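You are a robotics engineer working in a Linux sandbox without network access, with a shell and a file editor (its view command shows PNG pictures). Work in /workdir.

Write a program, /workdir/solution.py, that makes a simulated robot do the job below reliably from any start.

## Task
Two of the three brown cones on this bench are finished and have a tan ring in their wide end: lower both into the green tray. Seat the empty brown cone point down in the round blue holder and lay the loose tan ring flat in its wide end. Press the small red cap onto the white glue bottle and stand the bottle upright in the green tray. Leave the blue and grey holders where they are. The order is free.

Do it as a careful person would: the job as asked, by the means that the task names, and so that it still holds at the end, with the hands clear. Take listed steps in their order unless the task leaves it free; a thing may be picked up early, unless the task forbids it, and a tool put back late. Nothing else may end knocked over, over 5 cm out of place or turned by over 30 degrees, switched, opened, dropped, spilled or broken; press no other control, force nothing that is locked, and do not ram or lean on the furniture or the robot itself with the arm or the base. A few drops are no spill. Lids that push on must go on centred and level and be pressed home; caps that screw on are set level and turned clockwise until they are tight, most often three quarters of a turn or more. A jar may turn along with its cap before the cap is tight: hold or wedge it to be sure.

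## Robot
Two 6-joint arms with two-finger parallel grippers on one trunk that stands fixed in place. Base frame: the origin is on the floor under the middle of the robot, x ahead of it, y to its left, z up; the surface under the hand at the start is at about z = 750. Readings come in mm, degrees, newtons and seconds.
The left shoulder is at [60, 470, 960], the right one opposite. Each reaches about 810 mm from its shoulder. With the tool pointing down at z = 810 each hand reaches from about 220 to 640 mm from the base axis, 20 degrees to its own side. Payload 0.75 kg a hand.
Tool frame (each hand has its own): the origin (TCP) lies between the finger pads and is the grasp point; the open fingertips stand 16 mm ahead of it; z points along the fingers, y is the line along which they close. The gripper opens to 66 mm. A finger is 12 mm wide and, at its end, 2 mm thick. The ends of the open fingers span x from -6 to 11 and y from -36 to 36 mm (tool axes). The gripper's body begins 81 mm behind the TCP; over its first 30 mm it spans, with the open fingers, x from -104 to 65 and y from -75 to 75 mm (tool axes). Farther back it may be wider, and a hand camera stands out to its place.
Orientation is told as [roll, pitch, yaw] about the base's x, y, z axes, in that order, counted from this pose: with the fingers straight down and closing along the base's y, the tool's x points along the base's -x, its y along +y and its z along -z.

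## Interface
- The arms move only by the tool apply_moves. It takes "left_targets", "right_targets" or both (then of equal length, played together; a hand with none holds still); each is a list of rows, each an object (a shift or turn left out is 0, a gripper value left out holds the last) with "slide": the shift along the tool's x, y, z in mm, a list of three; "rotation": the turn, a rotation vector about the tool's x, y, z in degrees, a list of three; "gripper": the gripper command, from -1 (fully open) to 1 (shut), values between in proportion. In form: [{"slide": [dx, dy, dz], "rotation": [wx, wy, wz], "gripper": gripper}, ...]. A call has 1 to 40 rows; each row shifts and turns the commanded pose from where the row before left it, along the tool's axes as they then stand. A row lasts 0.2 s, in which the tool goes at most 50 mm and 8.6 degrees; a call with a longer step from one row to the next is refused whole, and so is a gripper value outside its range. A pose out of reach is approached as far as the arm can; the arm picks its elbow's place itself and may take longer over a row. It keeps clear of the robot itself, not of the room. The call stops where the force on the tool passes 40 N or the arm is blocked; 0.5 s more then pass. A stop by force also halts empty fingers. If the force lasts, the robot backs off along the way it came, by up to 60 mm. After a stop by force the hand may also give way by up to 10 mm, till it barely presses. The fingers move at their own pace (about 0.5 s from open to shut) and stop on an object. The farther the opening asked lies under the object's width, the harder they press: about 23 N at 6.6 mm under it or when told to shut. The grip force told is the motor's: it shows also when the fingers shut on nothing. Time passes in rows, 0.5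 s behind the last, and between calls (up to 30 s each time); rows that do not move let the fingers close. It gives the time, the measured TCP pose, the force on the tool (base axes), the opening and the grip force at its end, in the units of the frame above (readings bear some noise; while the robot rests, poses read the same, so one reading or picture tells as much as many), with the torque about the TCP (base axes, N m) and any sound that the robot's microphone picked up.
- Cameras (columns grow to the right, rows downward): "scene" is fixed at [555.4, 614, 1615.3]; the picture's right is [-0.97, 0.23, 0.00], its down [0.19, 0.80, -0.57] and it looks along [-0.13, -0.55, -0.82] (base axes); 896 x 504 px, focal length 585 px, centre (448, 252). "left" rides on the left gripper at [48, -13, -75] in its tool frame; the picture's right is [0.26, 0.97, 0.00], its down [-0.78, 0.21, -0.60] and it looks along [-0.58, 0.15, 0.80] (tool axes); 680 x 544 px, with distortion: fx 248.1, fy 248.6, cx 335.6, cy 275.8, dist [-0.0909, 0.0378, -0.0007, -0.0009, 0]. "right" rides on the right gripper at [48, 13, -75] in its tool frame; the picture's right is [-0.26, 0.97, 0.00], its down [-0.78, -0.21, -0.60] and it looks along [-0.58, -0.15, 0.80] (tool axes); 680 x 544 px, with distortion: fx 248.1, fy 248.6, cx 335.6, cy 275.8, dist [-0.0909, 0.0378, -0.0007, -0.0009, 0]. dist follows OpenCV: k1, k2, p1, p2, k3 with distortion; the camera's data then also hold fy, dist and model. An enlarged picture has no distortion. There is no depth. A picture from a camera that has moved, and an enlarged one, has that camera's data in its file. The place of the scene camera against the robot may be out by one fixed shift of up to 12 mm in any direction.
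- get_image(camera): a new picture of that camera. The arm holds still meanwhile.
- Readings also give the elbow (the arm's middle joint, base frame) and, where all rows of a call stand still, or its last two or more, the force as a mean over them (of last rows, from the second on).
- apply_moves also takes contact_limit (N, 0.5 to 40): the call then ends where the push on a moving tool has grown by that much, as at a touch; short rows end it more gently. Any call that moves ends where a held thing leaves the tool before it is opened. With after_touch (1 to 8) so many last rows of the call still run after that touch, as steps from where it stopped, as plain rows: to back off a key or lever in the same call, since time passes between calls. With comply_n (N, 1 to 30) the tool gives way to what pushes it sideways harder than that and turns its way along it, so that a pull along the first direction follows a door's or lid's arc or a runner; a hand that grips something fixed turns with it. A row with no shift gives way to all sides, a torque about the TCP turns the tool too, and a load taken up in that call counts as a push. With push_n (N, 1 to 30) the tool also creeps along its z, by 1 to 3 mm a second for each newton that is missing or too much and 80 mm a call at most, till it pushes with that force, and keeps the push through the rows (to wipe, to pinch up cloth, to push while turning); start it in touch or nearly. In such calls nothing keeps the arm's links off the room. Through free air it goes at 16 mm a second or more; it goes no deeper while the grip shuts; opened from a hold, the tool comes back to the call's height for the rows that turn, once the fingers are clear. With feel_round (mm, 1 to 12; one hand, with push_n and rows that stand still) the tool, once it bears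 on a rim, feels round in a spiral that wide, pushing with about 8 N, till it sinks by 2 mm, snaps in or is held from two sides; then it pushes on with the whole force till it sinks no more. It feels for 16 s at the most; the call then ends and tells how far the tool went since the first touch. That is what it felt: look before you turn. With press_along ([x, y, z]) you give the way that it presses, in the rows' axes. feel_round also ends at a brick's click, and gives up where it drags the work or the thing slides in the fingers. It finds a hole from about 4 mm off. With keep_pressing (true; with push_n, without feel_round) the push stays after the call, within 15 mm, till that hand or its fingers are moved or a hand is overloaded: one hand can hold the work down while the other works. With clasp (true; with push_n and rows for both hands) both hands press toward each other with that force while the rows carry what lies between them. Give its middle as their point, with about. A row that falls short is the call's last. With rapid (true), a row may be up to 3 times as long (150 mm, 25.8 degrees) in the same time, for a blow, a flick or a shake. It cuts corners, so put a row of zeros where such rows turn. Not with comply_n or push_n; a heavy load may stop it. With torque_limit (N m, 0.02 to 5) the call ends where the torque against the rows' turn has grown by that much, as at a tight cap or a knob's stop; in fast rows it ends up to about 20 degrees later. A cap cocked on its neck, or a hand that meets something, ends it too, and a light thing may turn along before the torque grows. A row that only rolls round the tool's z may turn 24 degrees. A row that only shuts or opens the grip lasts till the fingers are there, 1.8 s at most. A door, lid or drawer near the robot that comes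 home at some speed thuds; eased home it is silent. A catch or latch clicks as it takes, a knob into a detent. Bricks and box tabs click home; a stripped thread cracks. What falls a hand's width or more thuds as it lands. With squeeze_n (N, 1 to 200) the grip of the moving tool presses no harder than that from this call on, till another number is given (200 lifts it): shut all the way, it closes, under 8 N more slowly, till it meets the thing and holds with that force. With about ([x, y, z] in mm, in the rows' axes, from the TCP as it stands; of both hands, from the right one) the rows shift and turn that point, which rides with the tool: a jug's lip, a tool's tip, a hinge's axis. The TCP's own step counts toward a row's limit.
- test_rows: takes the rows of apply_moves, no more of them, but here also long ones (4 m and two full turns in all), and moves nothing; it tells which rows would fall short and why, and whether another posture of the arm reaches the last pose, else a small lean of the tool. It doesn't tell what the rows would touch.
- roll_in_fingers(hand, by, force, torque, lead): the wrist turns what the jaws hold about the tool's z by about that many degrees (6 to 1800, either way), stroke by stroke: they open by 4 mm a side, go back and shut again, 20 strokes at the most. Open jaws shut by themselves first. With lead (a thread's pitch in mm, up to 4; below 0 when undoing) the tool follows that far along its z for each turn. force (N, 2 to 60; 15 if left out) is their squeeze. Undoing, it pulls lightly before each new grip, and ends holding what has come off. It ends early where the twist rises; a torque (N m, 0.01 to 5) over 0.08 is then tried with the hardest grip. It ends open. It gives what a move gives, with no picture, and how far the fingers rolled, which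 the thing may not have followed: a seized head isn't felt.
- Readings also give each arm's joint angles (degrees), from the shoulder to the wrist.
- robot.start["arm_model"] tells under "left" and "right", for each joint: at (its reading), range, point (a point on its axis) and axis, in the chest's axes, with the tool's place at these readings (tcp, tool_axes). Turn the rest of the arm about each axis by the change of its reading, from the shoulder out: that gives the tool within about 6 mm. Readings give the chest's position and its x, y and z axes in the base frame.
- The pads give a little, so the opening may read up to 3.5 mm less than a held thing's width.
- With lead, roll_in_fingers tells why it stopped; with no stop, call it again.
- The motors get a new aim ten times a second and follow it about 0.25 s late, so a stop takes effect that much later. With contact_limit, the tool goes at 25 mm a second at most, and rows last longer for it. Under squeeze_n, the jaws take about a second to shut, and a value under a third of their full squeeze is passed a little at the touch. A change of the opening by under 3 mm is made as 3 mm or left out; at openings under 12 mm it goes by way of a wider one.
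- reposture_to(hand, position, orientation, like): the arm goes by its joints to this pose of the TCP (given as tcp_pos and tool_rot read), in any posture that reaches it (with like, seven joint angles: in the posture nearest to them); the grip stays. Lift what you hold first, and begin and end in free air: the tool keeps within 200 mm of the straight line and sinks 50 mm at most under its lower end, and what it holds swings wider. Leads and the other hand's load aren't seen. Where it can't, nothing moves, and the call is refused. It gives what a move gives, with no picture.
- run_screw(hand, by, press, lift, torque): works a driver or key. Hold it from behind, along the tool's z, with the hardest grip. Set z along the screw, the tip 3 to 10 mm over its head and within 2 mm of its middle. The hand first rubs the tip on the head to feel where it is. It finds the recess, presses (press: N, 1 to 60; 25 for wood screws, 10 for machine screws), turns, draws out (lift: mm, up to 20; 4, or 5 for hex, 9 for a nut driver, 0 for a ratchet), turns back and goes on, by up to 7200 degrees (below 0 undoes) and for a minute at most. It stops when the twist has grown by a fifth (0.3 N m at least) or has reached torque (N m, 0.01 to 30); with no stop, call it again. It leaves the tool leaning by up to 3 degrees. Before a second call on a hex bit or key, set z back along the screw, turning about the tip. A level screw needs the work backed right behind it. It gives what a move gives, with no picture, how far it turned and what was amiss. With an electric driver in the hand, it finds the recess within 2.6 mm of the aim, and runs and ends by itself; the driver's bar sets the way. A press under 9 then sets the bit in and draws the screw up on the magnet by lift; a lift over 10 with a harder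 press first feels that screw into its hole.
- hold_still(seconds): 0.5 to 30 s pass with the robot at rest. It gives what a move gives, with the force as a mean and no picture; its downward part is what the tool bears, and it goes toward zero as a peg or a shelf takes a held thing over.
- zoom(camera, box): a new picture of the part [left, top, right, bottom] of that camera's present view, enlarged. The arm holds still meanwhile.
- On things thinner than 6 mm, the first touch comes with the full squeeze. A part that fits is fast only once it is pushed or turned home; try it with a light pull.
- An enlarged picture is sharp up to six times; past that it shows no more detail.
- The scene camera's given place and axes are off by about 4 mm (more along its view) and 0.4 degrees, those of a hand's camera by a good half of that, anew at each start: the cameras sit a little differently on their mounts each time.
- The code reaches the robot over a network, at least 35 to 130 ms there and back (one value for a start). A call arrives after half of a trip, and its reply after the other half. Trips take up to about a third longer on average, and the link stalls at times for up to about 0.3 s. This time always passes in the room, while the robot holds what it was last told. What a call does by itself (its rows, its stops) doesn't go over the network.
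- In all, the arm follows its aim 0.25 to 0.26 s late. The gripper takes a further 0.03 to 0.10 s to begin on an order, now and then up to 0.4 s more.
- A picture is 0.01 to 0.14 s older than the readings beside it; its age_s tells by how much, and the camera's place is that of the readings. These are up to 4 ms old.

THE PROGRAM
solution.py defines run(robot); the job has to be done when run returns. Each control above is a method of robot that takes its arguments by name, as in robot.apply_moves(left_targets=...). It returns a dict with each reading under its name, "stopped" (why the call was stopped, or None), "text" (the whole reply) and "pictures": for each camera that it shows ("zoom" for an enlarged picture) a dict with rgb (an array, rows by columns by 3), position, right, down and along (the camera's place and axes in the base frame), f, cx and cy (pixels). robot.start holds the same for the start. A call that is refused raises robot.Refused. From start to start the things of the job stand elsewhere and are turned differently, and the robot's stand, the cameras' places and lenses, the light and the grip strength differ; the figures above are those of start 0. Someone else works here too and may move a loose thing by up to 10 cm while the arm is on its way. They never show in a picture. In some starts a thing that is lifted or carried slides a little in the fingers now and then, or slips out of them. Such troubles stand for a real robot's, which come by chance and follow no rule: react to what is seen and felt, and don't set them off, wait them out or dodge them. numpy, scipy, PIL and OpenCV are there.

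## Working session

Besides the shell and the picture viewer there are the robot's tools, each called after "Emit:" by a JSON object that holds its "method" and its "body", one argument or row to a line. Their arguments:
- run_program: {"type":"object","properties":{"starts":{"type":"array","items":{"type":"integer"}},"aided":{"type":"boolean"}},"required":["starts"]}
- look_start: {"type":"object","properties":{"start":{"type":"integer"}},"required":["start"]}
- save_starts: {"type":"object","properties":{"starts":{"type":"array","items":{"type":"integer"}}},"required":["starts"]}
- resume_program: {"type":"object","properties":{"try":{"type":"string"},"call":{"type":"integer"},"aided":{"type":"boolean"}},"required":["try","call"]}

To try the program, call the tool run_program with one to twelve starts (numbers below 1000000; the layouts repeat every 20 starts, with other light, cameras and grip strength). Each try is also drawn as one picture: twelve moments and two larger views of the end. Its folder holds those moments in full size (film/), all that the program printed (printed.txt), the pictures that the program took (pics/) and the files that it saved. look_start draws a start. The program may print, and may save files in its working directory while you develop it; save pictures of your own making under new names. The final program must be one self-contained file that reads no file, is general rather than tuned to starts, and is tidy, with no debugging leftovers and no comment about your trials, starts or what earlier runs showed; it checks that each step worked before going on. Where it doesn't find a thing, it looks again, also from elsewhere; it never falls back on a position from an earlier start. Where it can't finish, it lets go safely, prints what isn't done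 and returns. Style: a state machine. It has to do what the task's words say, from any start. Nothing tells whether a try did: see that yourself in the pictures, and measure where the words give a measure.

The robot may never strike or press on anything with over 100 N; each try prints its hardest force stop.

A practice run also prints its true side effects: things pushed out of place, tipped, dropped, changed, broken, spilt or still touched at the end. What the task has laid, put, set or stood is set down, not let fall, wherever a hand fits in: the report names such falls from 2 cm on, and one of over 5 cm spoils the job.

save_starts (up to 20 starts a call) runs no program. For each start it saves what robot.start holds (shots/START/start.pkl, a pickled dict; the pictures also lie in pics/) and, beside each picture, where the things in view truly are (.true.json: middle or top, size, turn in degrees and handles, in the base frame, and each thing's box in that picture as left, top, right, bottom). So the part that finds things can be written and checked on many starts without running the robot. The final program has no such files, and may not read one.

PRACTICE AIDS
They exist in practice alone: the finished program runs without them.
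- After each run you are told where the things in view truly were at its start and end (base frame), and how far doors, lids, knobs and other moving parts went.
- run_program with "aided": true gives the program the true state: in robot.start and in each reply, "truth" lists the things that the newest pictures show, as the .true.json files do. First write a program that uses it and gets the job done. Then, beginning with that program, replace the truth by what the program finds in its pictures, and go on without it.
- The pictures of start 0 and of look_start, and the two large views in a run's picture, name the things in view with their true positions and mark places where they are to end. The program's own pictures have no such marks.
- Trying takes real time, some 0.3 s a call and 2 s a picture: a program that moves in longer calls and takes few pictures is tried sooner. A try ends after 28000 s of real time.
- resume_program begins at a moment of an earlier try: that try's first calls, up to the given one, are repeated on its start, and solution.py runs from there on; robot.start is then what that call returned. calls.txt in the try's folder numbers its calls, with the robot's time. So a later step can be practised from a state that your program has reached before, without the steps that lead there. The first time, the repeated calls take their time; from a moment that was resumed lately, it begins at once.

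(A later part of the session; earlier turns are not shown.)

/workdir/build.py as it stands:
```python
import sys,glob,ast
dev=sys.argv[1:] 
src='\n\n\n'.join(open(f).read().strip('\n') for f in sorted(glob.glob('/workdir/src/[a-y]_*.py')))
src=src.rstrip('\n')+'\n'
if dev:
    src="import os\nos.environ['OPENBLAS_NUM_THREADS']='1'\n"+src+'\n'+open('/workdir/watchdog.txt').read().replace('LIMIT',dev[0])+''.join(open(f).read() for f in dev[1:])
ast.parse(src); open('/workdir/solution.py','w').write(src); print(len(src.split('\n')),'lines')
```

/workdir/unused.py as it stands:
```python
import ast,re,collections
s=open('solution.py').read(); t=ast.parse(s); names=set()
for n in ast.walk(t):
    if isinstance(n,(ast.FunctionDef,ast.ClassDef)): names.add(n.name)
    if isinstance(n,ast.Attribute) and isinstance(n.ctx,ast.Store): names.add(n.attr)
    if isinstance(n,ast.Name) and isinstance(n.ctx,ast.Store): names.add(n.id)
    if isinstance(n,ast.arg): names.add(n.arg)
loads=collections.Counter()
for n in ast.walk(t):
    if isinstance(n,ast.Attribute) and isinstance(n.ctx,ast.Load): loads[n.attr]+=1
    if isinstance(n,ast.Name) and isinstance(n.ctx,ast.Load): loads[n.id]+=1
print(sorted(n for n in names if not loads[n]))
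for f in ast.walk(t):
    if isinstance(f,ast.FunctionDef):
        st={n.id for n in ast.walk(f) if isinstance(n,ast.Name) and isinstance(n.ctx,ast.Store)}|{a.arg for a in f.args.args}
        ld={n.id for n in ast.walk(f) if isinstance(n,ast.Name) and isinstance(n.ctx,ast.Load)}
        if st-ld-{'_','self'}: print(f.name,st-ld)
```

```bash
cd /workdir; cat src/g_job.py
```

```text
# ---------------------------------------------------------------- the job

STEPS = {"first cone": "tray", "second cone": "tray", "cap": "bottle", "bottle": "tray",
         "empty cone": "blue holder", "ring": "empty cone"}
UNDONE = {
    "first cone": "a finished cone is not in the tray",
    "second cone": "a finished cone is not in the tray",
    "cap": "the cap is not pressed onto the bottle",
    "bottle": "the bottle does not stand in the tray",
    "empty cone": "the empty cone is not seated in the blue holder",
    "ring": "the ring does not lie flat in its cone",
}
MOST_ATTEMPTS = 7
MOST_TROUBLES = 25
MOST_LOOKOUTS = 14
SEARCH_GRID = box((420, 640), (0, -200, 200, -400, 400), (BENCH_Z,))
COMFORTABLE = 16.0
CAP_FORCE = 27.0
GUIDING_GAP = 4.5  # opened by this much, the fingers let the ring slide down between them but not aside


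class Job:
    """The state machine. Each state is a method that returns the next one."""

    def __init__(self, robot):
        self.world = World(robot)
        self.things = self.world.things
        self.attempts, self.troubles = collections.Counter(), 0
        self.arm = self.thing = self.host = self.pick = self.place = self.origin = self.way_out = None
        self.hopeless, self.calibrated, self.reviewed = set(), False, False
        self.laid, self.fallen = [], set()

    def run(self):
        state = self.survey
        while state:
            try:
                state = state()
            except (Trouble, ValueError) as trouble:
                print(f"{state.__name__}: {trouble}")
                self.troubles += 1
                state = self.recover if self.troubles < MOST_TROUBLES else self.give_up
        undone = [UNDONE[name] for name in STEPS if not self.done(name)]
        undone += [f"the {name} fell into its place" for name in STEPS if self.done(name) and self.fell(name)]
        print("Not done: " + "; ".join(undone) if undone else "The job is done.")

    # -------- what is known

    def known(self, name):
        return name in self.things and self.things[name].trust > 0

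    def done(self, name):
        if not (self.known(name) and STEPS[name] in self.things):
            return False
        thing, host = self.things[name], self.things[STEPS[name]]
        if name == "ring":
            aside = np.hypot(*apply(thing.local, RING.centre)[:2])
            return thing.carrier is host and tilt(thing.local) < 8 and aside < 2.3
        if name == "cap":
            return thing.carrier is host and self.world.snapped()
        if name == "empty cone":
            return thing.carrier is None and self.world.holder_of(thing) is host and self.world.seated(thing)
        return thing.carrier is None and self.world.in_tray(thing) and (thing.shape is CONE or tilt(thing.T) < 10)

    def fell(self, name):
        """Whether a thing of its shape has fallen, and this one is nowhere that something was set down."""
        thing = self.things[name]
        return thing.shape in self.fallen and all(np.linalg.norm(thing.middle - spot) > 35 for spot in self.laid)

    def ready(self, name):
        """Whether the step can be begun as things stand. What fell into its place is set down anew."""
        if not (self.known(name) and self.known(STEPS[name])) or self.done(name) and not self.fell(name):
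            return False
        host = self.things[STEPS[name]]
        if name == "empty cone":
            return all(self.world.holder_of(t) is not host for t in self.things.values() if t.name != name)
        if name == "ring":
            return self.done("empty cone")
        return name != "cap" or tilt(host.T) < 10

    def doubtful(self):
        """The names of the things that need another look."""
        certain = [t.name for t in self.things.values()
                   if t.trust >= 1 and (t.shape is not CONE or t.handled or t.tan_seen)]
        return [name for name in KINDS if name not in certain and name not in self.hopeless]

    def overlook(self, point, arms):
        arm, q = lookout(point, arms)
        go(self.world, arm, q)
        return self.world.view(arm.side)

    def views(self):
        """Views of the bench, for as long as something is missing: ever closer and from elsewhere."""
        world = self.world
        world.overview = world.view("scene")
        yield world.overview
        if not self.calibrated:
            for arm in world.arms.values():
                points = [t.position for t in self.things.values() if t.shape is CONE] or [np.r_[450, 0, BENCH_Z]]
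                with contextlib.suppress(OutOfReach):
                    yield self.overlook(min(points, key=lambda p: np.linalg.norm(p - arm.shoulder)), [arm])
            self.calibrated = True
        visited = []
        while self.doubtful() and len(visited) < MOST_LOOKOUTS:
            points = [self.things[name].middle for name in self.doubtful() if name in self.things]
            focus = points[0] if points else SEARCH_GRID[0]
            points += sorted(SEARCH_GRID, key=lambda p: np.linalg.norm(p - focus))
            points = [p for p in points if all(np.linalg.norm((p - v)[:2]) > 60 for v in visited)]
            if not points:
                break
            visited.append(np.r_[points[0][:2], BENCH_Z])
            yield world.zoom(visited[-1], 330)
            if self.doubtful():
                with contextlib.suppress(OutOfReach):
                    yield self.overlook(visited[-1], world.arms.values())

    def sight(self, wanted):
        """Looks through the working hand's camera and makes sure that nothing has moved."""
        world = self.world
        moved = world.look(world.view(self.arm.side), wanted)
        if not moved and wanted.trust <= 0:
            moved = world.look(world.zoom(wanted.middle, 330), wanted)
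        if moved:
            raise Trouble(f"the {moved[0].name} has moved")
        if wanted.trust <= 0:
            raise Trouble(f"the {wanted.name} is gone")

    def holding(self):
        return self.arm.opening > self.pick.hold.widths[0]

    def check_hold(self):
        if not self.holding():
            raise Trouble(f"the fingers do not hold the {self.thing.name}")

    def over_place(self, height):
        """The tool pose that holds the thing this high over its place."""
        return shifted(self.host.T @ self.place.pose, height * UP) @ inverse(self.thing.local)

    def sight_place(self):
        """Looks at the place and at the held thing, which must not have slid far since the plan."""
        planned = self.over_place(0)
        self.check_hold()
        self.sight(self.host)
        if (np.linalg.norm(difference(self.over_place(0), planned).reshape(2, 3), axis=1) > (12, 8)).any():
            raise Trouble(f"the {self.thing.name} has slid in the fingers")

    def let_go(self):
        arm, hold = self.arm, self.pick.hold
        arm.grip(hold.opening)
        self.world.settle(self.thing)
        self.world.jostle(self.host)
        arm.held = None
        for thing in [self.thing] + self.world.riders(self.thing):
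            thing.witnesses = {"hand": 0.6}
        self.way_out = backed(arm.T, hold.standoff)

    # -------- states

    def survey(self):
        for arm in self.world.arms.values():
            park(self.world, arm)
        for view in self.views():
            doubtful = self.doubtful()
            self.world.look(view)
            for name in KINDS:
                if name in doubtful + self.doubtful():
                    self.world.find(view, name)
            self.world.sort_cones(view)
        self.hopeless.update(self.doubtful())
        return self.choose

    def choose(self):
        """Takes the first step that can be done in comfort, else the least awkward one."""
        options = []
        for name, host in STEPS.items():
            if self.ready(name) and self.attempts[name] < MOST_ATTEMPTS:
                way = plan_transfer(self.world, self.things[name], self.things[host])
                if way:
                    cost = way.cost + (2 * LAST_RESORT if name == "bottle" and not self.done("cap") else 0)
                    options.append((cost, name, way))
                    if cost < COMFORTABLE:
                        break
        if not options:
            return self.finish if self.reviewed else self.review
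        _, name, self.pick = min(options)
        self.arm, self.thing, self.host = self.pick.arm, self.things[name], self.things[STEPS[name]]
        self.attempts[name] += 1
        self.hopeless.discard(name)
        self.reviewed = False
        return self.approach

    def approach(self):
        arm, thing, grip, hold = self.arm, self.thing, self.pick.pose, self.pick.hold
        arm.grip(hold.opening)
        go(self.world, arm, self.pick.q)
        self.sight(thing)
        self.way_out = backed(thing.T @ grip, hold.standoff)
        if arm.miss(self.way_out) > 4:
            arm.move(self.way_out)
        arm.move(backed(thing.T @ grip, 0.45 * hold.standoff), 12, 2.0)
        self.sight(thing)
        arm.move(thing.T @ grip, 10, 1.5)
        self.sight(thing)
        if arm.miss(thing.T @ grip) > 2 and arm.move(thing.T @ grip, 10, 1.5) > 6:
            raise Trouble(f"the fingers do not get round the {thing.name}")
        return self.centre if hold is LODGED_RING_HOLD else self.grip

    def centre(self):
        """Draws a lodged ring to the middle of its cone, and a little beyond for the play in its hole."""
        way = apply(self.host.T, RING_SEAT * UP + RING.centre) - self.thing.middle
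        self.arm.move(shifted(self.arm.T, way + 1.5 * unit(way * [1, 1, 0])), 4, 1.5)
        self.way_out = backed(self.arm.T, self.pick.hold.standoff)
        self.world.jostle(self.host)
        self.world.perch(self.thing)
        self.thing.witnesses = {"hand": 0.6}
        return self.check

    def grip(self):
        arm, thing, hold = self.arm, self.thing, self.pick.hold
        arm.grip(0)
        if not self.holding() or arm.opening > hold.widths[1]:
            raise Trouble(f"the fingers have missed the {thing.name}")
        holder = self.world.holder_of(thing)
        if holder:
            socket = bearing(thing.T[:3, 0]) + (0 if self.world.seated(thing) else 30)
            holder.local = pose(holder.position, rot_z(socket))
            self.world.jostle(holder)
        thing.local, thing.carrier = inverse(closed_on(thing, hold, arm.T)), arm
        arm.held, self.origin, self.way_out, thing.handled = thing, (thing.T, arm.T), None, True
        gripped = apply(self.pick.pose, FINGER_TIP) * (UP if hold.astride else 1)
        thing.local = shifted(thing.local, -apply(thing.local, gripped) * [0, 1, 0])
        self.world.belief.restart(thing, GRIP_SLACK)
        arm.move(shifted(arm.T, hold.lift * UP), 12)
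        return self.carry

    def carry(self):
        self.check_hold()
        self.sight(self.host)
        self.place = plan_place(self.world, self.arm, self.thing, self.host, self.pick.hold, inverse(self.thing.local))
        if self.place is None:
            return self.put_back
        travel(self.world, self.arm, self.place.q)
        return self.lower

    def lower(self):
        arm, hover = self.arm, hover_height(self.thing, self.host)
        self.sight_place()
        self.way_out = self.over_place(hover)
        arm.move(self.way_out, 12, 3.0)
        if self.host.shape is TRAY:
            arm.move(self.over_place(15), 12)
            self.sight_place()
            arm.move(self.over_place(0), 8, 2.0)
            return self.release
        for _ in range(3):
            arm.move(self.over_place(hover - 17), 8, 1.0)
            self.sight_place()
            if arm.miss(self.over_place(hover - 17)) < 1.5:
                break
        if self.thing.shape is CAP:
            return self.thread
        arm.move(self.over_place(0), 8, 1.0)
        return self.release

    def thread(self):
        """Feels the cap over the nozzle's tip, varying the aim in depth, which the camera judges least well."""
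        arm, tip = self.arm, BOTTLE.height - CAP_SEAT
        for beyond in (-0.5, -2.0, 1.0):
            self.world.look(self.world.zoom(apply(self.host.T, CAP_SEAT * UP), 180))
            offset = beyond * unit((self.thing.position - arm.camera.position) * [1, 1, 0])
            arm.move(shifted(self.over_place(tip + 6), offset), 8, 1.0)
            if arm.probe(shifted(self.over_place(tip - 10), offset)) < 5.5:
                return self.press
            arm.move(self.over_place(tip + 9), 6)
            self.world.jostle(self.host)
            self.sight_place()
        raise Trouble("the cap does not go over the nozzle")

    def press(self):
        arm = self.arm
        if arm.probe(self.over_place(4)) > 12:
            raise Trouble("the cap sticks on the nozzle")
        arm.move(self.over_place(4), 6, 1.5)
        seated = shifted(arm.T, apply(self.host.T, CAP_SEAT * UP) - self.thing.position)
        arm.press(seated, CAP_FORCE, self.world.snapped)
        if not self.world.snapped() and arm.T[2, 3] < seated[2, 3] - 8:
            raise Trouble("the bottle is not under the cap")
        return self.release

    def release(self):
        thing = self.thing
        self.check_hold()
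        if thing.shape is RING:
            self.arm.grip(self.arm.opening + GUIDING_GAP)
        self.let_go()
        if thing.name in PERCHES:
            self.world.perch(thing)
        else:
            self.laid.append(thing.middle)
        return self.check

    def check(self):
        world = self.world
        self.arm.move(self.way_out, 10)
        self.way_out = None
        world.look(world.view(self.arm.side), self.thing)
        if self.doubtful():
            world.look(world.zoom(self.thing.middle, 330))
        return self.survey if self.doubtful() else self.choose

    def review(self):
        """Looks the work over once more from close by."""
        self.hopeless.clear()
        for name in ("tray", "blue holder"):
            if self.known(name):
                with contextlib.suppress(OutOfReach):
                    self.world.look(self.overlook(self.things[name].position, self.world.arms.values()))
        self.reviewed = True
        return self.survey

    def put_back(self):
        """Sets the held thing down where it was taken; if it lay there, then where it can be taken better."""
        arm, thing, hold = self.arm, self.thing, self.pick.hold
        rest, tool = self.origin
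        relay = plan_relay(self.world, arm, self.host, hold, rest, tool) if thing.at(rest).lying else None
        T = (relay.pose if relay else rest) @ inverse(thing.local)
        above = shifted(T, hold.lift * UP)
        if relay or arm.miss(above) > 40:
            travel(self.world, arm, relay.q if relay else arm.nearest(above, self.pick.q))
        arm.move(above, 12, 2.0)
        arm.move(T, 8, 2.0)
        self.let_go()
        return self.check

    def recover(self):
        arm, way_out, self.way_out = self.arm, self.way_out, None
        if arm is None:
            return self.survey
        if arm.held:
            arm.grip(0)
        if arm.held and not self.holding():
            height = self.thing.middle[2]
            self.let_go()
            self.way_out = None
            if self.thing.name not in PERCHES and height > self.thing.middle[2] + 15:
                self.fallen.add(self.thing.shape)
            for thing in [self.thing] + self.world.riders(self.thing):
                thing.witnesses = {}
        if not arm.held:
            arm.grip(self.pick.hold.opening)
        if way_out is not None:
            arm.move(way_out, 12)
        if arm.held:
            self.attempts[self.thing.name] += 1
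            go_on = self.attempts[self.thing.name] < MOST_ATTEMPTS and self.known(self.host.name)
            return self.carry if go_on else self.put_back
        return self.survey

    def give_up(self):
        """Leaves the hands empty and as clear as they will go."""
        arm, thing = self.arm, self.thing
        if arm and arm.held:
            with contextlib.suppress(Trouble):
                self.put_back()
            if arm.held:
                with contextlib.suppress(Trouble):
                    arm.probe(shifted(arm.T, (BENCH_Z - apply(thing.T, thing.shape.points)[:, 2].min()) * UP))
            with contextlib.suppress(Trouble):
                if arm.held:
                    self.let_go()
                arm.move(self.way_out, 10)
        return self.finish

    def finish(self):
        for arm in self.world.arms.values():
            with contextlib.suppress(Trouble):
                park(self.world, arm)
        return None


def run(robot):
    Job(robot).run()
```

```bash
cd /workdir; cat src/b_shapes.py; cat src/a_geometry.py
```

```text
# ---------------------------------------------------------------- shapes
# Each thing is a few convex parts, with its origin under its middle and z along its axis.


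class Part:
    """A convex body."""

    def __init__(self, *loops):
        self.points = np.vstack(loops).astype(float)
        hull = ConvexHull(self.points)
        self.faces = self.points[hull.simplices]
        self.planes = np.unique(hull.equations.round(5), axis=0)
        self.centre = (self.points.max(0) + self.points.min(0)) / 2
        self.radius = np.linalg.norm(self.points - self.centre, axis=1).max()
        ends, sides = [], []
        for face, others in enumerate(hull.neighbors):
            for corner, other in enumerate(others):
                if other > face and hull.equations[face, :3] @ hull.equations[other, :3] < 1 - 1e-7:
                    ends.append(self.points[np.delete(hull.simplices[face], corner)])
                    sides.append(hull.equations[[face, other]])
        self.ends, self.sides = np.array(ends), np.array(sides)

    def outline(self, eye):
        """The edges that bound the part as seen from the eye, and their outward directions."""
        facing = self.sides[..., :3] @ eye + self.sides[..., 3] > 0
        ends = self.ends[facing[:, 0] != facing[:, 1]]
        out = unit(np.cross(ends[:, 0] - eye, ends[:, 1] - eye))
        return ends, out * np.sign(((ends[:, 0] - self.centre) * out).sum(1))[:, None]

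    def entry(self, eye, rays):
        """Where each ray from the eye enters the part, in ray lengths; infinite if it misses."""
        result = np.full(len(rays), np.inf)
        way = self.centre - eye
        near = way @ way - np.maximum(unit(rays) @ way, 0) ** 2 < self.radius ** 2
        if near.any():
            rate = rays[near] @ self.planes[:, :3].T
            rate[np.abs(rate) < 1e-9] = 1e-9
            t = -(self.planes[:, :3] @ eye + self.planes[:, 3]) / rate
            first, last = np.where(rate < 0, t, 0).max(1), np.where(rate > 0, t, np.inf).min(1)
            result[near] = np.where(first < last, first, np.inf)
        return result

    def depths(self, points):
        """A lower bound of each point's distance from the part; negative inside it."""
        return (points @ self.planes[:, :3].T + self.planes[:, 3]).max(-1)

    def gap(self, points, enough):
        """The distance to the nearest point, counted no farther than enough."""
        near = points[((points - self.centre) ** 2).sum(1) < (self.radius + enough) ** 2]
        return self.depths(near).min(initial=enough)

    def skin(self, spacing, lids=True):
        """Points all over the surface; without lids, the level faces are left out."""
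        found = []
        for face in self.faces:
            if lids or np.ptp(face[:, 2]) > 1e-6:
                n = int(np.linalg.norm(face - np.roll(face, 1, axis=0), axis=1).max() / spacing) + 1
                a, b = np.triu_indices(n + 1)
                found.append(np.c_[a, b - a, n - b] @ face / n)
        found = np.vstack(found)
        return found[np.unique((found / spacing).round(), axis=0, return_index=True)[1]]


def loop(radius, z, n=24):
    a = np.arange(n) * 2 * np.pi / n
    return np.c_[radius * np.cos(a), radius * np.sin(a), np.full(n, float(z))]


def rounded(half_x, half_y, corner, z):
    return np.array([np.array([sx * (half_x - corner), sy * (half_y - corner), z]) + corner * level(start + a)
                     for sx, sy, start in ((1, 1, 0), (-1, 1, 90), (-1, -1, 180), (1, -1, 270))
                     for a in (0, 22.5, 45, 67.5, 90)])


def bulged(corner, flat, corner_z, flat_z):
    """A hexagon whose sides bow a little."""
    corners = loop(corner, corner_z, 6)
    points = []
    for k, t in itertools.product(range(6), (0, 0.25, 0.5, 0.75)):
        bow = (flat - corner * np.cos(np.pi / 6)) * level(60 * k + 30) + (flat_z - corner_z) * UP
        points.append((1 - t) * corners[k] + t * corners[(k + 1) % 6] + 4 * t * (1 - t) * bow)
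    return np.array(points)


def box(xs, ys, zs):
    return np.array(list(itertools.product(xs, ys, zs)), float)


class Shape:
    """Convex parts of one colour; they may have a hole through them or a hollow open at the top.

    If there is a rim, it alone gives the outline; if there are walls, they alone are in the way.
    """

    def __init__(self, colour, parts, hole=(), hollow=None, rim=None, walls=None):
        self.colour, self.parts, self.hole, self.hollow, self.walls = colour, parts, hole, hollow, walls
        self.outlined = [rim] if rim else parts
        self.points = np.vstack([part.points for part in parts])
        self.corners = self.points[::1 + len(self.points) // 30]
        self.height = self.points[:, 2].max()
        self.centre = (self.points.max(0) + self.points.min(0)) / 2
        self.radius = np.linalg.norm(self.points - self.centre, axis=1).max()

    def cloud(self):
        if self.walls:
            return np.vstack([wall.skin(8, lids=False) for wall in self.walls])
        return np.vstack([part.skin(6) for part in self.parts])

    def hides(self, eye, points, limit):
        """Which lines of sight meet the shape within limit times the way to their point."""
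        hidden = np.any([part.entry(eye, points - eye) < limit for part in self.parts], axis=0)
        if self.hollow and hidden.any():
            entry = np.minimum(self.hollow.entry(eye, points - eye), 2)
            from_above = eye[2] + entry * (points[:, 2] - eye[2]) > self.height - 0.1
            hidden &= ~(from_above & (self.hollow.depths(points) < 3))
        return hidden


HOLDER_PARTS = [Part(loop(39.8, 0, 32), loop(39.8, 6, 32)), Part(loop(28.5, 6, 32), loop(27.5, 50, 32))]
RING_RIM = bulged(32.2, 29.4, 15.2, 14.7)
TRAY_FLOOR = np.array([114.0, 139.0, 4.0])

BLUE_HOLDER = Shape("blue", HOLDER_PARTS)
GREY_HOLDER = Shape("grey", HOLDER_PARTS)
HOLDERS = (BLUE_HOLDER, GREY_HOLDER)
CONE = Shape("brown", [Part(loop(2.3, 0, 6), loop(39.9, 97.4, 6))], hollow=Part(loop(15, 40, 6), loop(37, 97.4, 6)))
RING = Shape("tan", [Part(RING_RIM, RING_RIM - 1.5 * UP, loop(16, 0))], hole=(loop(7.7, 0), loop(7.7, 2.5)))
CAP = Shape("red", [Part(loop(6.15, 0), loop(6.0, 12), loop(4.8, 31.2), loop(3.1, 33.5))])
BOTTLE = Shape("white", [
    Part(rounded(15.3, 9.5, 9, 0), rounded(16.8, 11, 10.5, 3), rounded(16.8, 11, 10.5, 42),
         rounded(15.3, 9.8, 9.5, 52), loop(6.8, 61, 16)),
    Part(loop(7.6, 63, 16), loop(7.6, 72, 16), loop(3.8, 77, 16)),
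    Part(loop(3.8, 77, 12), loop(1.2, 108, 12))])
TRAY = Shape("green", [Part(rounded(129.8, 154.8, 20, 49.2), rounded(129.8, 154.8, 20, 44.9)),
                       Part(rounded(113, 142.7, 12, 0), rounded(117, 146.7, 12, 44.9))],
             hollow=Part(rounded(114, 139, 5, 0), rounded(116, 141, 5, 49.2)),
             rim=Part(rounded(129.8, 154.8, 20, 49.2), rounded(129.8, 154.8, 20, 48.7)),
             walls=[Part(rounded(*half, 5, 0), rounded(*half, 5, 50)) for half in (TRAY_FLOOR[:2], (129, 154))])

# The hand, in the tool frame. A finger is given from its pad outward.
BLADE_POINTS = np.vstack([box((-0.7, 9.0), (0, 1.6), (16.3,)),
                          [[-16.5, 4.1, -30], [21.4, 4.1, -30], [17.6, 24, -30], [-8, 24, -30]]])
KNUCKLE_POINTS = np.vstack([[[-15.5, 3, -26], [21.5, 3, -26], [20, 24, -26], [20, 42, -36]],
                            box((31,), (3, 42), (-42,)), box((-26, 35), (3, 42), (-54, -81))])
BLADES = {side: Shape("black", [Part(BLADE_POINTS * [1, side, 1])]) for side in (1, -1)}
KNUCKLES = {side: Shape("black", [Part(KNUCKLE_POINTS * [1, side, 1])]) for side in (1, -1)}
PALM = Shape("black", [Part(box((-36, 15), (-75, 75), (-66, -125))),
                       Part(box((-106, -36), (-26, 26), (-72, -135)))])
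WRIST = Shape("black", [Part(box((15, 68), (-40, 40), (-64, -111))),
                        Part(box((15, 36), (-75, 75), (-76, -125))),
                        Part(box((-35, 35), (-45, 45), (-111, -235)))])
LINK = Shape("black", [Part(box((-45, 45), (-50, 50), (-40, 340)))])
PLATFORM = Part(box((-300, 195), (-600, 600), (780, 838)))


class Body:
    """Something with an uncertain pose: on its own, or riding on a carrier."""

    centre = np.zeros(3)

    def __init__(self, local, carrier=None):
        self.local, self.carrier = local, carrier

    @property
    def T(self):
        return self.local if self.carrier is None else self.carrier.T @ self.local

    @property
    def position(self):
        return self.T[:3, 3]

    @property
    def middle(self):
        return apply(self.T, self.centre)

    def ride(self, carrier):
        self.local = self.T if carrier is None else inverse(carrier.T) @ self.T
        self.carrier = carrier

    def levers(self):
        """How the pose moves with a correction of this body and of each of its carriers."""
        if self.carrier is None:
            return {self: lever(self.middle)}
        return {self: lever(self.middle, self.carrier.T[:3, :3]), **self.carrier.levers()}

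    def correct(self, step):
        self.local = nudged(self.local, step, apply(self.local, self.centre))


class Thing(Body):
    """A shape at a pose.

    seen is the share of its outline in the last view and quality how well that fitted. witnesses
    tells, for each viewpoint, how well the pose was borne out from there.
    """

    def __init__(self, name, shape, local, carrier=None):
        super().__init__(local, carrier)
        self.name, self.shape, self.centre = name, shape, shape.centre
        self.seen, self.quality, self.witnesses = 0.0, 0.0, {}
        self.handled, self.tan_seen = False, []

    @property
    def trust(self):
        """Over 0 if the pose is likely right; it takes two witnesses to reach 1."""
        return sum(min(weight, 0.9) for weight in self.witnesses.values())

    @property
    def lying(self):
        return 30 < tilt(self.T) < 150

    @property
    def may_lean(self):
        """A lying cone can come to rest on an edge, propped by something."""
        return self.shape is CONE and self.lying

    def at(self, T):
        return Thing(self.name, self.shape, T)


class Belief:
    """One covariance for the errors of all cameras, arms and things."""

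    def __init__(self):
        self.covariance = np.zeros((0, 0))
        self.spans = {}

    def restart(self, owner, slack):
        if owner not in self.spans:
            self.spans[owner] = slice(len(self.covariance), len(self.covariance) + len(slack))
            self.covariance = np.pad(self.covariance, (0, len(slack)))
        self.covariance[self.spans[owner], :] = self.covariance[:, self.spans[owner]] = 0
        self.loosen(owner, slack)

    def loosen(self, owner, slack):
        self.covariance[self.spans[owner], self.spans[owner]] += np.diag(np.square(slack) + 1e-6)

    def levers(self, body):
        matrix = np.zeros((6, len(self.covariance)))
        for owner, part in body.levers().items():
            if owner in self.spans:
                matrix[:, self.spans[owner]] = part
        return matrix

    def correct(self, step):
        for owner, span in self.spans.items():
            owner.correct(step[span])
"""Packs two finished cones and a capped glue bottle into a tray, and sets up the next cone with its ring.

Every thing on the bench is modelled as a few convex parts. Each picture is used to fit their outlines
to its edges, which corrects the poses of the things together with the errors of the cameras and of
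the soft arms. Grips and places are chosen by what the arms can reach with room to spare. The state
machine (class Job, at the end) moves one thing at a time:

    survey -> choose -> approach -> grip -> carry -> lower -> [thread -> press] -> release -> check

and then chooses again. Any trouble leads to recover, and from there to another look at the bench.
"""

import collections
import contextlib
import functools
import heapq
import itertools
import re

import cv2
import numpy as np
from scipy.spatial import ConvexHull, cKDTree
from scipy.spatial.transform import Rotation

# ---------------------------------------------------------------- geometry
# Lengths are in mm and angles in degrees. A pose is a 4 x 4 matrix.

BENCH_Z = 750.0
UP = np.array([0.0, 0.0, 1.0])
FINGERS_DOWN = np.diag([-1.0, 1.0, -1.0])


def unit(v):
    return v / np.maximum(np.linalg.norm(v, axis=-1, keepdims=True), 1e-12)


def wrap(angle, period=360.0):
    return (angle + period / 2) % period - period / 2


def rot(axis, angle):
    """The turn about axis 0, 1 or 2; a stack of turns for an array of angles."""
    a, b = (axis + 1) % 3, (axis + 2) % 3
    R = np.zeros(np.shape(angle) + (3, 3))
    R[..., axis, axis] = 1
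    R[..., a, a] = R[..., b, b] = np.cos(np.radians(angle))
    R[..., b, a] = np.sin(np.radians(angle))
    R[..., a, b] = -R[..., b, a]
    return R


rot_x, rot_y, rot_z = (functools.partial(rot, axis) for axis in range(3))


def from_rotvec(v):
    return cv2.Rodrigues(np.radians(np.asarray(v, float)))[0]


def to_rotvec(R):
    return Rotation.from_matrix(R).as_rotvec(degrees=True)


def pose(position=(0, 0, 0), R=np.eye(3)):
    T = np.zeros(np.broadcast_shapes(np.shape(position)[:-1], R.shape[:-2]) + (4, 4))
    T[..., :3, :3], T[..., :3, 3], T[..., 3, 3] = R, position, 1
    return T


def inverse(T):
    return pose(-T[:3, :3].T @ T[:3, 3], T[:3, :3].T)


def apply(T, points):
    return np.asarray(points, float) @ T[:3, :3].T + T[:3, 3]


def shifted(T, shift):
    return pose(T[..., :3, 3] + shift, T[..., :3, :3])


def nudged(T, step, pivot=None):
    """T shifted by step[:3] and turned by the rotation vector step[3:] about the pivot."""
    pivot = T[:3, 3] if pivot is None else pivot
    R = from_rotvec(step[3:])
    return pose(pivot + R @ (T[:3, 3] - pivot) + step[:3], R @ T[:3, :3])


def difference(A, B):
    """The shift and rotation vector that take pose B to pose A."""
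    return np.r_[A[:3, 3] - B[:3, 3], to_rotvec(A[:3, :3] @ B[:3, :3].T)]


def lever(pivot, axes=np.eye(3)):
    """Turns a small nudge about the pivot, given in these axes, into one about the base's origin."""
    return np.block([[axes, np.radians(np.cross(pivot, axes.T).T)], [np.zeros((3, 3)), axes]])


def between(A, B, mm, degrees):
    """Poses on the straight way from A (left out) to B, in steps no longer than those given."""
    d = difference(B, A)
    n = max(1, int(np.ceil(max(np.linalg.norm(d[:3]) / mm, np.linalg.norm(d[3:]) / degrees))))
    return [nudged(A, d * k / n) for k in range(1, n + 1)]


def bearing(v):
    return np.degrees(np.arctan2(v[1], v[0]))


def tilt(T):
    """How far the pose's z axis leans from the vertical."""
    return np.degrees(np.arccos(np.clip(T[2, 2], -1, 1)))


def level(heading):
    return rot_z(heading)[:, 0]


def aim(heading, dip):
    """Tool axes with the jaws level and the fingers pointing along the heading, dip below level."""
    return rot_z(heading) @ rot_y(dip - 90) @ FINGERS_DOWN
```

```bash
cd /workdir; cat ck.py dev_log.py dev_fault.py watchdog.txt
```

```text
"""judge runs from the last truth in the logs is not possible unaided; print digest of troubles per start"""
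import sys,glob,re
for d in sorted(glob.glob('/workdir/runs/'+sys.argv[1]+'_*'),key=lambda d:int(d.split('start')[1])):
    try: L=open(d+'/log.txt').read().split('\n')
    except OSError: continue
    ev=[]; state=''
    for n,l in enumerate(L,1):
        if l.startswith('=='): state=' '.join(l.split(' call')[0].split()[1:])
        if l.startswith('TROUBLE'): ev.append('%d T[%s] %s'%(n,state,l[8:60]))
        elif 'SLIDE' in l:
            v=[float(x) for x in re.findall(r'-?\d+\.?\d*',l)]
            if sum(x*x for x in v[:3])>36: ev.append('%d slide[%s] %s'%(n,state,v))
        elif ' find ' in l and 'True' in l and n>12: ev.append('%d re[%s] %s'%(n,state,re.sub(r'True \S+','',l.strip()[5:]).replace('  ',' ')))
        elif 'pop' in l: ev.append('%d POP'%n)
        elif ' move ' in l and float(re.search(r'miss (\S+)',l).group(1))>4.5: ev.append('%d miss[%s] %s'%(n,state,l[l.index('calls'):][:60]))
    print(d.split('_')[-1],'looks',len(glob.glob(d+'/s*.pkl')))
    for e in ev[:14]: print('    ',e)


import pickle,time,io
np.set_printoptions(precision=1,suppress=True,linewidth=200)
_LOG=open('log.txt','w'); _N=[0]; _T0=time.time(); _LAST={}
def L(*a): print(*a,file=_LOG,flush=True)
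_SHAPES={k:v for k,v in list(globals().items()) if isinstance(v,Shape)}
for _s in (1,-1): _SHAPES['BLADES%d'%_s]=BLADES[_s]; _SHAPES['KNUCKLES%d'%_s]=KNUCKLES[_s]
def _plain(w,view):
    def ref(b): return None if b is None else ('arm',b.side) if isinstance(b,Arm) else ('thing',b.name)
    def own(o):
        if o is w.scene: return ('scene',)
        for h,a in w.arms.items():
            if o is a.camera: return ('camera',h)
        return ref(o)
    return dict(cov=w.belief.covariance.astype(np.float64),spans=[(own(o),s.start,s.stop) for o,s in w.belief.spans.items()],scene=w.scene.local,
        arms={h:dict(q=a.q,errors=a.errors,opening=a.opening,held=a.held and a.held.name,camera=a.camera.local) for h,a in w.arms.items()},
        things={n:dict(local=t.local,carrier=ref(t.carrier),wit=t.witnesses) for n,t in w.things.items()},
        cam=view.camera.carrier.side if view.camera.carrier else 'scene',meta=view.meta,truth=_LAST.get('truth'))
def _doubt(self,body,other):
    m=(np.linalg.inv(lever(body.middle))@(self.levers(body)-self.levers(other)))[:3]; return np.sqrt(np.linalg.eigvalsh(m@self.covariance@m.T)[-1])
Belief.doubt=_doubt
_vinit=View.__init__
def _vi(self,picture,*a,**k): _vinit(self,picture,*a,**k); self.meta={k:v for k,v in picture.items() if k!='rgb'}
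View.__init__=_vi
_TN={CONE:('finished cone','brown cone'),RING:('tan ring',),CAP:('glue bottle cap',),BOTTLE:('glue bottle',),TRAY:('green packing tray',),BLUE_HOLDER:('cone holder',),GREY_HOLDER:('cone holder',)}
def _err(t):
    c=[x for x in _LAST.get('truth') or [] if x['name'] in _TN[t.shape] and 'centre' in x]
    if not c: return ''
    x=min(c,key=lambda x:np.linalg.norm(t.middle-x['centre'])); return ' e%s t%d/%d'%(np.round(t.middle-x['centre']).astype(int),tilt(t.T),x['tilt'])
_look=World.look
def _lk(w,view,wanted=None):
    _N[0]+=1; st=_plain(w,view); pickle.dump(st,open('s%03d.pkl'%_N[0],'wb')); cv2.imwrite('s%03d.png'%_N[0],view.rgb[...,::-1])
    t0=time.time(); r=_look(w,view,wanted); job=_LAST['job']
    L(' look %d %s %.1fs'%(_N[0],st['cam'],time.time()-t0),' | '.join('%s %.1f %.2f%s'%(n[:4],t.seen,t.quality,_err(t) if t in (job.thing,job.host) else '') for n,t in w.things.items() if t.seen>0.1 or t in (job.thing,job.host)),'MOVED' if r else '',[t.name for t in r] or '')
    a=view.camera.carrier
    if a and job.thing: L('     errors',a.errors,'in tool',apply(inverse(a.T),job.thing.middle),'axis',(a.T[:3,:3].T@job.thing.T[:3,2]*100).round(),'doubt %.1f'%w.belief.doubt(job.thing,job.host if a.held else a))
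    im=(255*(view.rgb/255.)**0.7).astype(np.uint8); al=list(w.things.values())+view.blinds
    for t in list(w.things.values())+[b for b in view.blinds if b.name=='finger' and b.carrier is a]:
        if not view.covers(t): continue
        o=Outline(view,t,al)
        if o.count<1: continue
        off,ww=o.measure(4)
        for uv,d,k in zip(o.uv,off,ww):
            x,y=np.round(uv).astype(int); im[max(y,0):y+2,max(x,0):x+2]=(0,255,0) if k>0.4 and abs(d)<1.5 else (255,0,255)
    cv2.imwrite('a%03d.jpg'%_N[0],im[...,::-1])
    return r
World.look=_lk
_find=World.find
def _fd(w,view,name,near=None):
    t0=time.time(); r=_find(w,view,name,near); t=w.things.get(name)
    L('  find',name,r,'%.1fs'%(time.time()-t0),*(('%.2f'%t.trust,t.middle,_err(t)) if r else ())); return r
World.find=_fd
_fs=World.follow_slide
def _fsl(w,view,t):
    T=t.local; _fs(w,view,t)
    if t.local is not T: L('  SLIDE',apply(t.local,t.centre)-apply(T,t.centre),difference(t.local,T)[3:])
World.follow_slide=_fsl
class _Rob:
    def __init__(s,r): s._r=r; s.start=r.start; s.Refused=r.Refused; s.n=0
    def __getattr__(s,k):
        f=getattr(s._r,k)
        def g(**a):
            r=f(**a); s.n+=1
            if 'truth' in r and r.get('pictures'): _LAST['truth']=r['truth']
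            if 't' in r: _LAST['t']=r['t']
            if k in('apply_moves','reposture_to'):
                tx=r['text']
                odd=[l for l in tx.split('\n') if not l.startswith(('t:','left_','right_','chest','left joints allow','right joints allow'))]
                if r['stopped'] or odd: L('   !!',s.n,k,r['stopped'],' / '.join(odd)[:300],r.get('heard'))
            return r
        return g
_note=Arm.note
def _nt(a,reply): _note(a,reply); a.reply=reply
Arm.note=_nt
_move=Arm.move
def _mv(a,T,pace=20,tolerance=np.inf):
    n=a.robot.n; r=_move(a,T,pace,tolerance); L('   move %s calls %d..%d miss %.1f'%(T[:3,3],n+1,a.robot.n,r),difference(a.T,T),'F',np.array(a.reply[a.side+'_force'])); return r
Arm.move=_mv
_probe=Arm.probe
def _pb(a,T):
    r=_probe(a,T); L('   probe call %d short %.1f'%(a.robot.n,r),difference(a.T,T),'F',np.array(a.reply[a.side+'_force'])); return r
Arm.probe=_pb
_grip=Arm.grip
def _gp(a,o,*k): _grip(a,o,*k); L('   grip',o,'->',a.opening,a.reply[a.side+'_gripper_force'])
Arm.grip=_gp
_press=Arm.press
def _pr(a,T,*x,**k):
    send=a.send
    def sd(*y,**z): send(*y,**z); L('    press',a.robot.n,difference(a.T,T),'cmd',a.command-a.q,'F',np.array(a.reply[a.side+'_force']),a.opening)
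    a.send=sd
    try: return _press(a,T,*x,**k)
    finally: del a.send
Arm.press=_pr
def _wrap(name):
    f=getattr(Job,name)
    def g(self):
        L('==',name,self.thing and self.thing.name,'call',self.world.robot.n,'t',_LAST.get('t'),'real %d'%(time.time()-_T0))
        try: r=f(self)
        except Trouble as e: L('TROUBLE',e); raise
        way=self.pick if name=='choose' and r==self.approach else self.place if name=='carry' else None
        if way: L('   way',self.thing.name,self.arm.side,'%.1f'%way.cost,'' if way.hold.astride else 'RIM',way.q.round())
        return r
    g.__name__=name; setattr(Job,name,g)
for _n in 'survey choose approach centre grip carry lower thread press release check recover finish put_back nudge give_up review'.split():
    if hasattr(Job,_n): _wrap(_n)
def run(robot):
    job=Job(_Rob(robot)); _LAST['job']=job; job.run()


import os
_START=int(re.search(r'start(\d+)',os.getcwd())[1])
# start number -> (thing, when); tens digit picks the case
_CASES={0:('cap','aim'),1:('cap','lift'),2:('ring','lift'),3:('ring','hover'),4:('first cone','mid'),5:('empty cone','mid'),6:('bottle','lift'),7:('bottle','hover'),8:('empty cone','askew'),9:('ring','off'),10:('cap','hover'),11:('empty cone','lift'),12:('cap','mid'),13:('ring','mid'),14:('bottle','mid'),15:('empty cone','hover'),16:('first cone','tray'),17:('second cone','tray'),18:('first cone','far'),19:('empty cone','far'),20:('bottle','tray'),21:('second cone','far')}
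_CASE=_CASES.get((_START-1000)//20) if _START>=1000 else None
_DONE=[]
def _drop(job):
    _DONE.append(1); L('FAULT',_CASE); job.arm.grip(job.pick.hold.opening); job.arm.grip(0); raise Trouble('stopped: slipped (injected)')
def _due(job,when): return _CASE==(job.thing.name,when) and not _DONE
def _inject(name,before):
    f=getattr(Job,name)
    def g(self): before(self); return f(self)
    g.__name__=name; setattr(Job,name,g)
def _carry(job):
    if _due(job,'lift'): _drop(job)
    if _due(job,'mid'):
        a=job.arm; spots=[job.thing.middle*[1,1,0]+r*level(h) for r in (70,100,130) for h in range(0,360,30)]
        spots=[s for s in spots if s[0]>370]
        cloud=np.vstack([apply(t.T,t.shape.cloud) for t in job.things.values() if job.thing not in (t,t.carrier)])
        a.move(shifted(a.T,(930-a.T[2,3])*UP))
        if job.thing.shape is BOTTLE and _START%2: spots=[job.host.position*[1,1,0]+[x,y,0] for x in (-60,-30) for y in (-60,0,60)]
        for s in sorted(spots,key=lambda s:-min(np.linalg.norm(cloud[:,:2]-s[:2],axis=1).min(),90)+0.05*np.linalg.norm(s[:2]-job.thing.middle[:2])):
            h=bearing(s-a.shoulder)+(_START*37)%90-45; dip={CONE:85,RING:70}.get(job.thing.shape,30)
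            T=pose(s+900*UP,aim(h,dip)); q,c=postures(a,np.array([[T,shifted(T,-60*UP)]]))
            if c[0]<np.inf: break
        travel(job.world,a,q[0,0])
        a.move(shifted(a.T,(800-apply(job.thing.T,job.thing.shape.points)[:,2].min())*UP))
        _drop(job)
    if _due(job,'tray') or _due(job,'far'):
        a=job.arm; rng=np.random.default_rng(_START); tray=job.things['tray']
        cloud=np.vstack([apply(t.T,t.shape.cloud) for t in job.things.values() if job.thing not in (t,t.carrier)])
        for _ in range(3000):
            s=apply(tray.T,[rng.uniform(-70,70),rng.uniform(-90,90),0]) if _CASE[1]=='tray' else np.array([rng.uniform(450,680),a.outward*rng.uniform(250,470),750])
            if np.linalg.norm(cloud[:,:2]-s[:2],axis=1).min()<(55 if _CASE[1]=='tray' else 80): continue
            R=aim(bearing(s-a.shoulder)+rng.uniform(-50,50),rng.uniform(30,70))@rot_z(rng.uniform(-100,100))
            T=pose(s+125*UP,R); q,c=postures(a,np.array([[shifted(T,50*UP),T]]))
            if c[0]<8 and Obstacles(job.world,a,carried=job.thing).room(a.hand(),T)>10: break
        travel(job.world,a,q[0,0]); a.move(T); _drop(job)
def _lower(job):
    if _due(job,'hover'): _drop(job)
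    if _due(job,'askew'): _DONE.append(1); job.place=job.place._replace(pose=shifted(job.place.pose,7*UP)@pose(R=rot_z(30-wrap(bearing(job.place.pose[:3,0]),60))))
    if _due(job,'off'): _DONE.append(1); job.place=job.place._replace(pose=shifted(job.place.pose,(5,7,9,12,16)[_START%5]*level(_START*77)+(2+_START%5)*UP))
_inject('carry',_carry); _inject('lower',_lower)
if _CASE==('cap','aim'):
    _pb0=Arm.probe
    def _pb1(a,T):
        if not _DONE:
            _DONE.append(1); L('FAULT aim'); d=4.5*unit((a.held.position-a.camera.position)*[1,1,0])@rot_z(90*(_START%4))
            a.move(shifted(a.T,d),8,1.0); T=shifted(T,d)
        return _pb0(a,T)
    Arm.probe=_pb1
if _CASE:
    _first={'cap':['first cone','second cone','cap'],'bottle':['first cone','second cone','cap','bottle'],'ring':['first cone','empty cone','ring'],'empty cone':['first cone','empty cone'],'first cone':['first cone'],'second cone':['first cone','second cone']}[_CASE[0]]
    _choose=Job.choose
    def _ch(self):
        for n in STEPS:
            if n not in _first: self.attempts[n]=99
        return _choose(self)
    _ch.__name__='choose'; Job.choose=_ch
import os as _os, threading as _th, sys as _sys
def _dog():
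    print('WATCHDOG'); _sys.stdout.flush(); _os._exit(3)
_t=_th.Timer(LIMIT,_dog); _t.daemon=True; _t.start()
```

```bash
cd /workdir; python build.py 2400 dev_log.py; python unused.py; awk 'length>120' src/*.py
```

```text
2157 lines
['_', '__getattr__', 'daemon']
```

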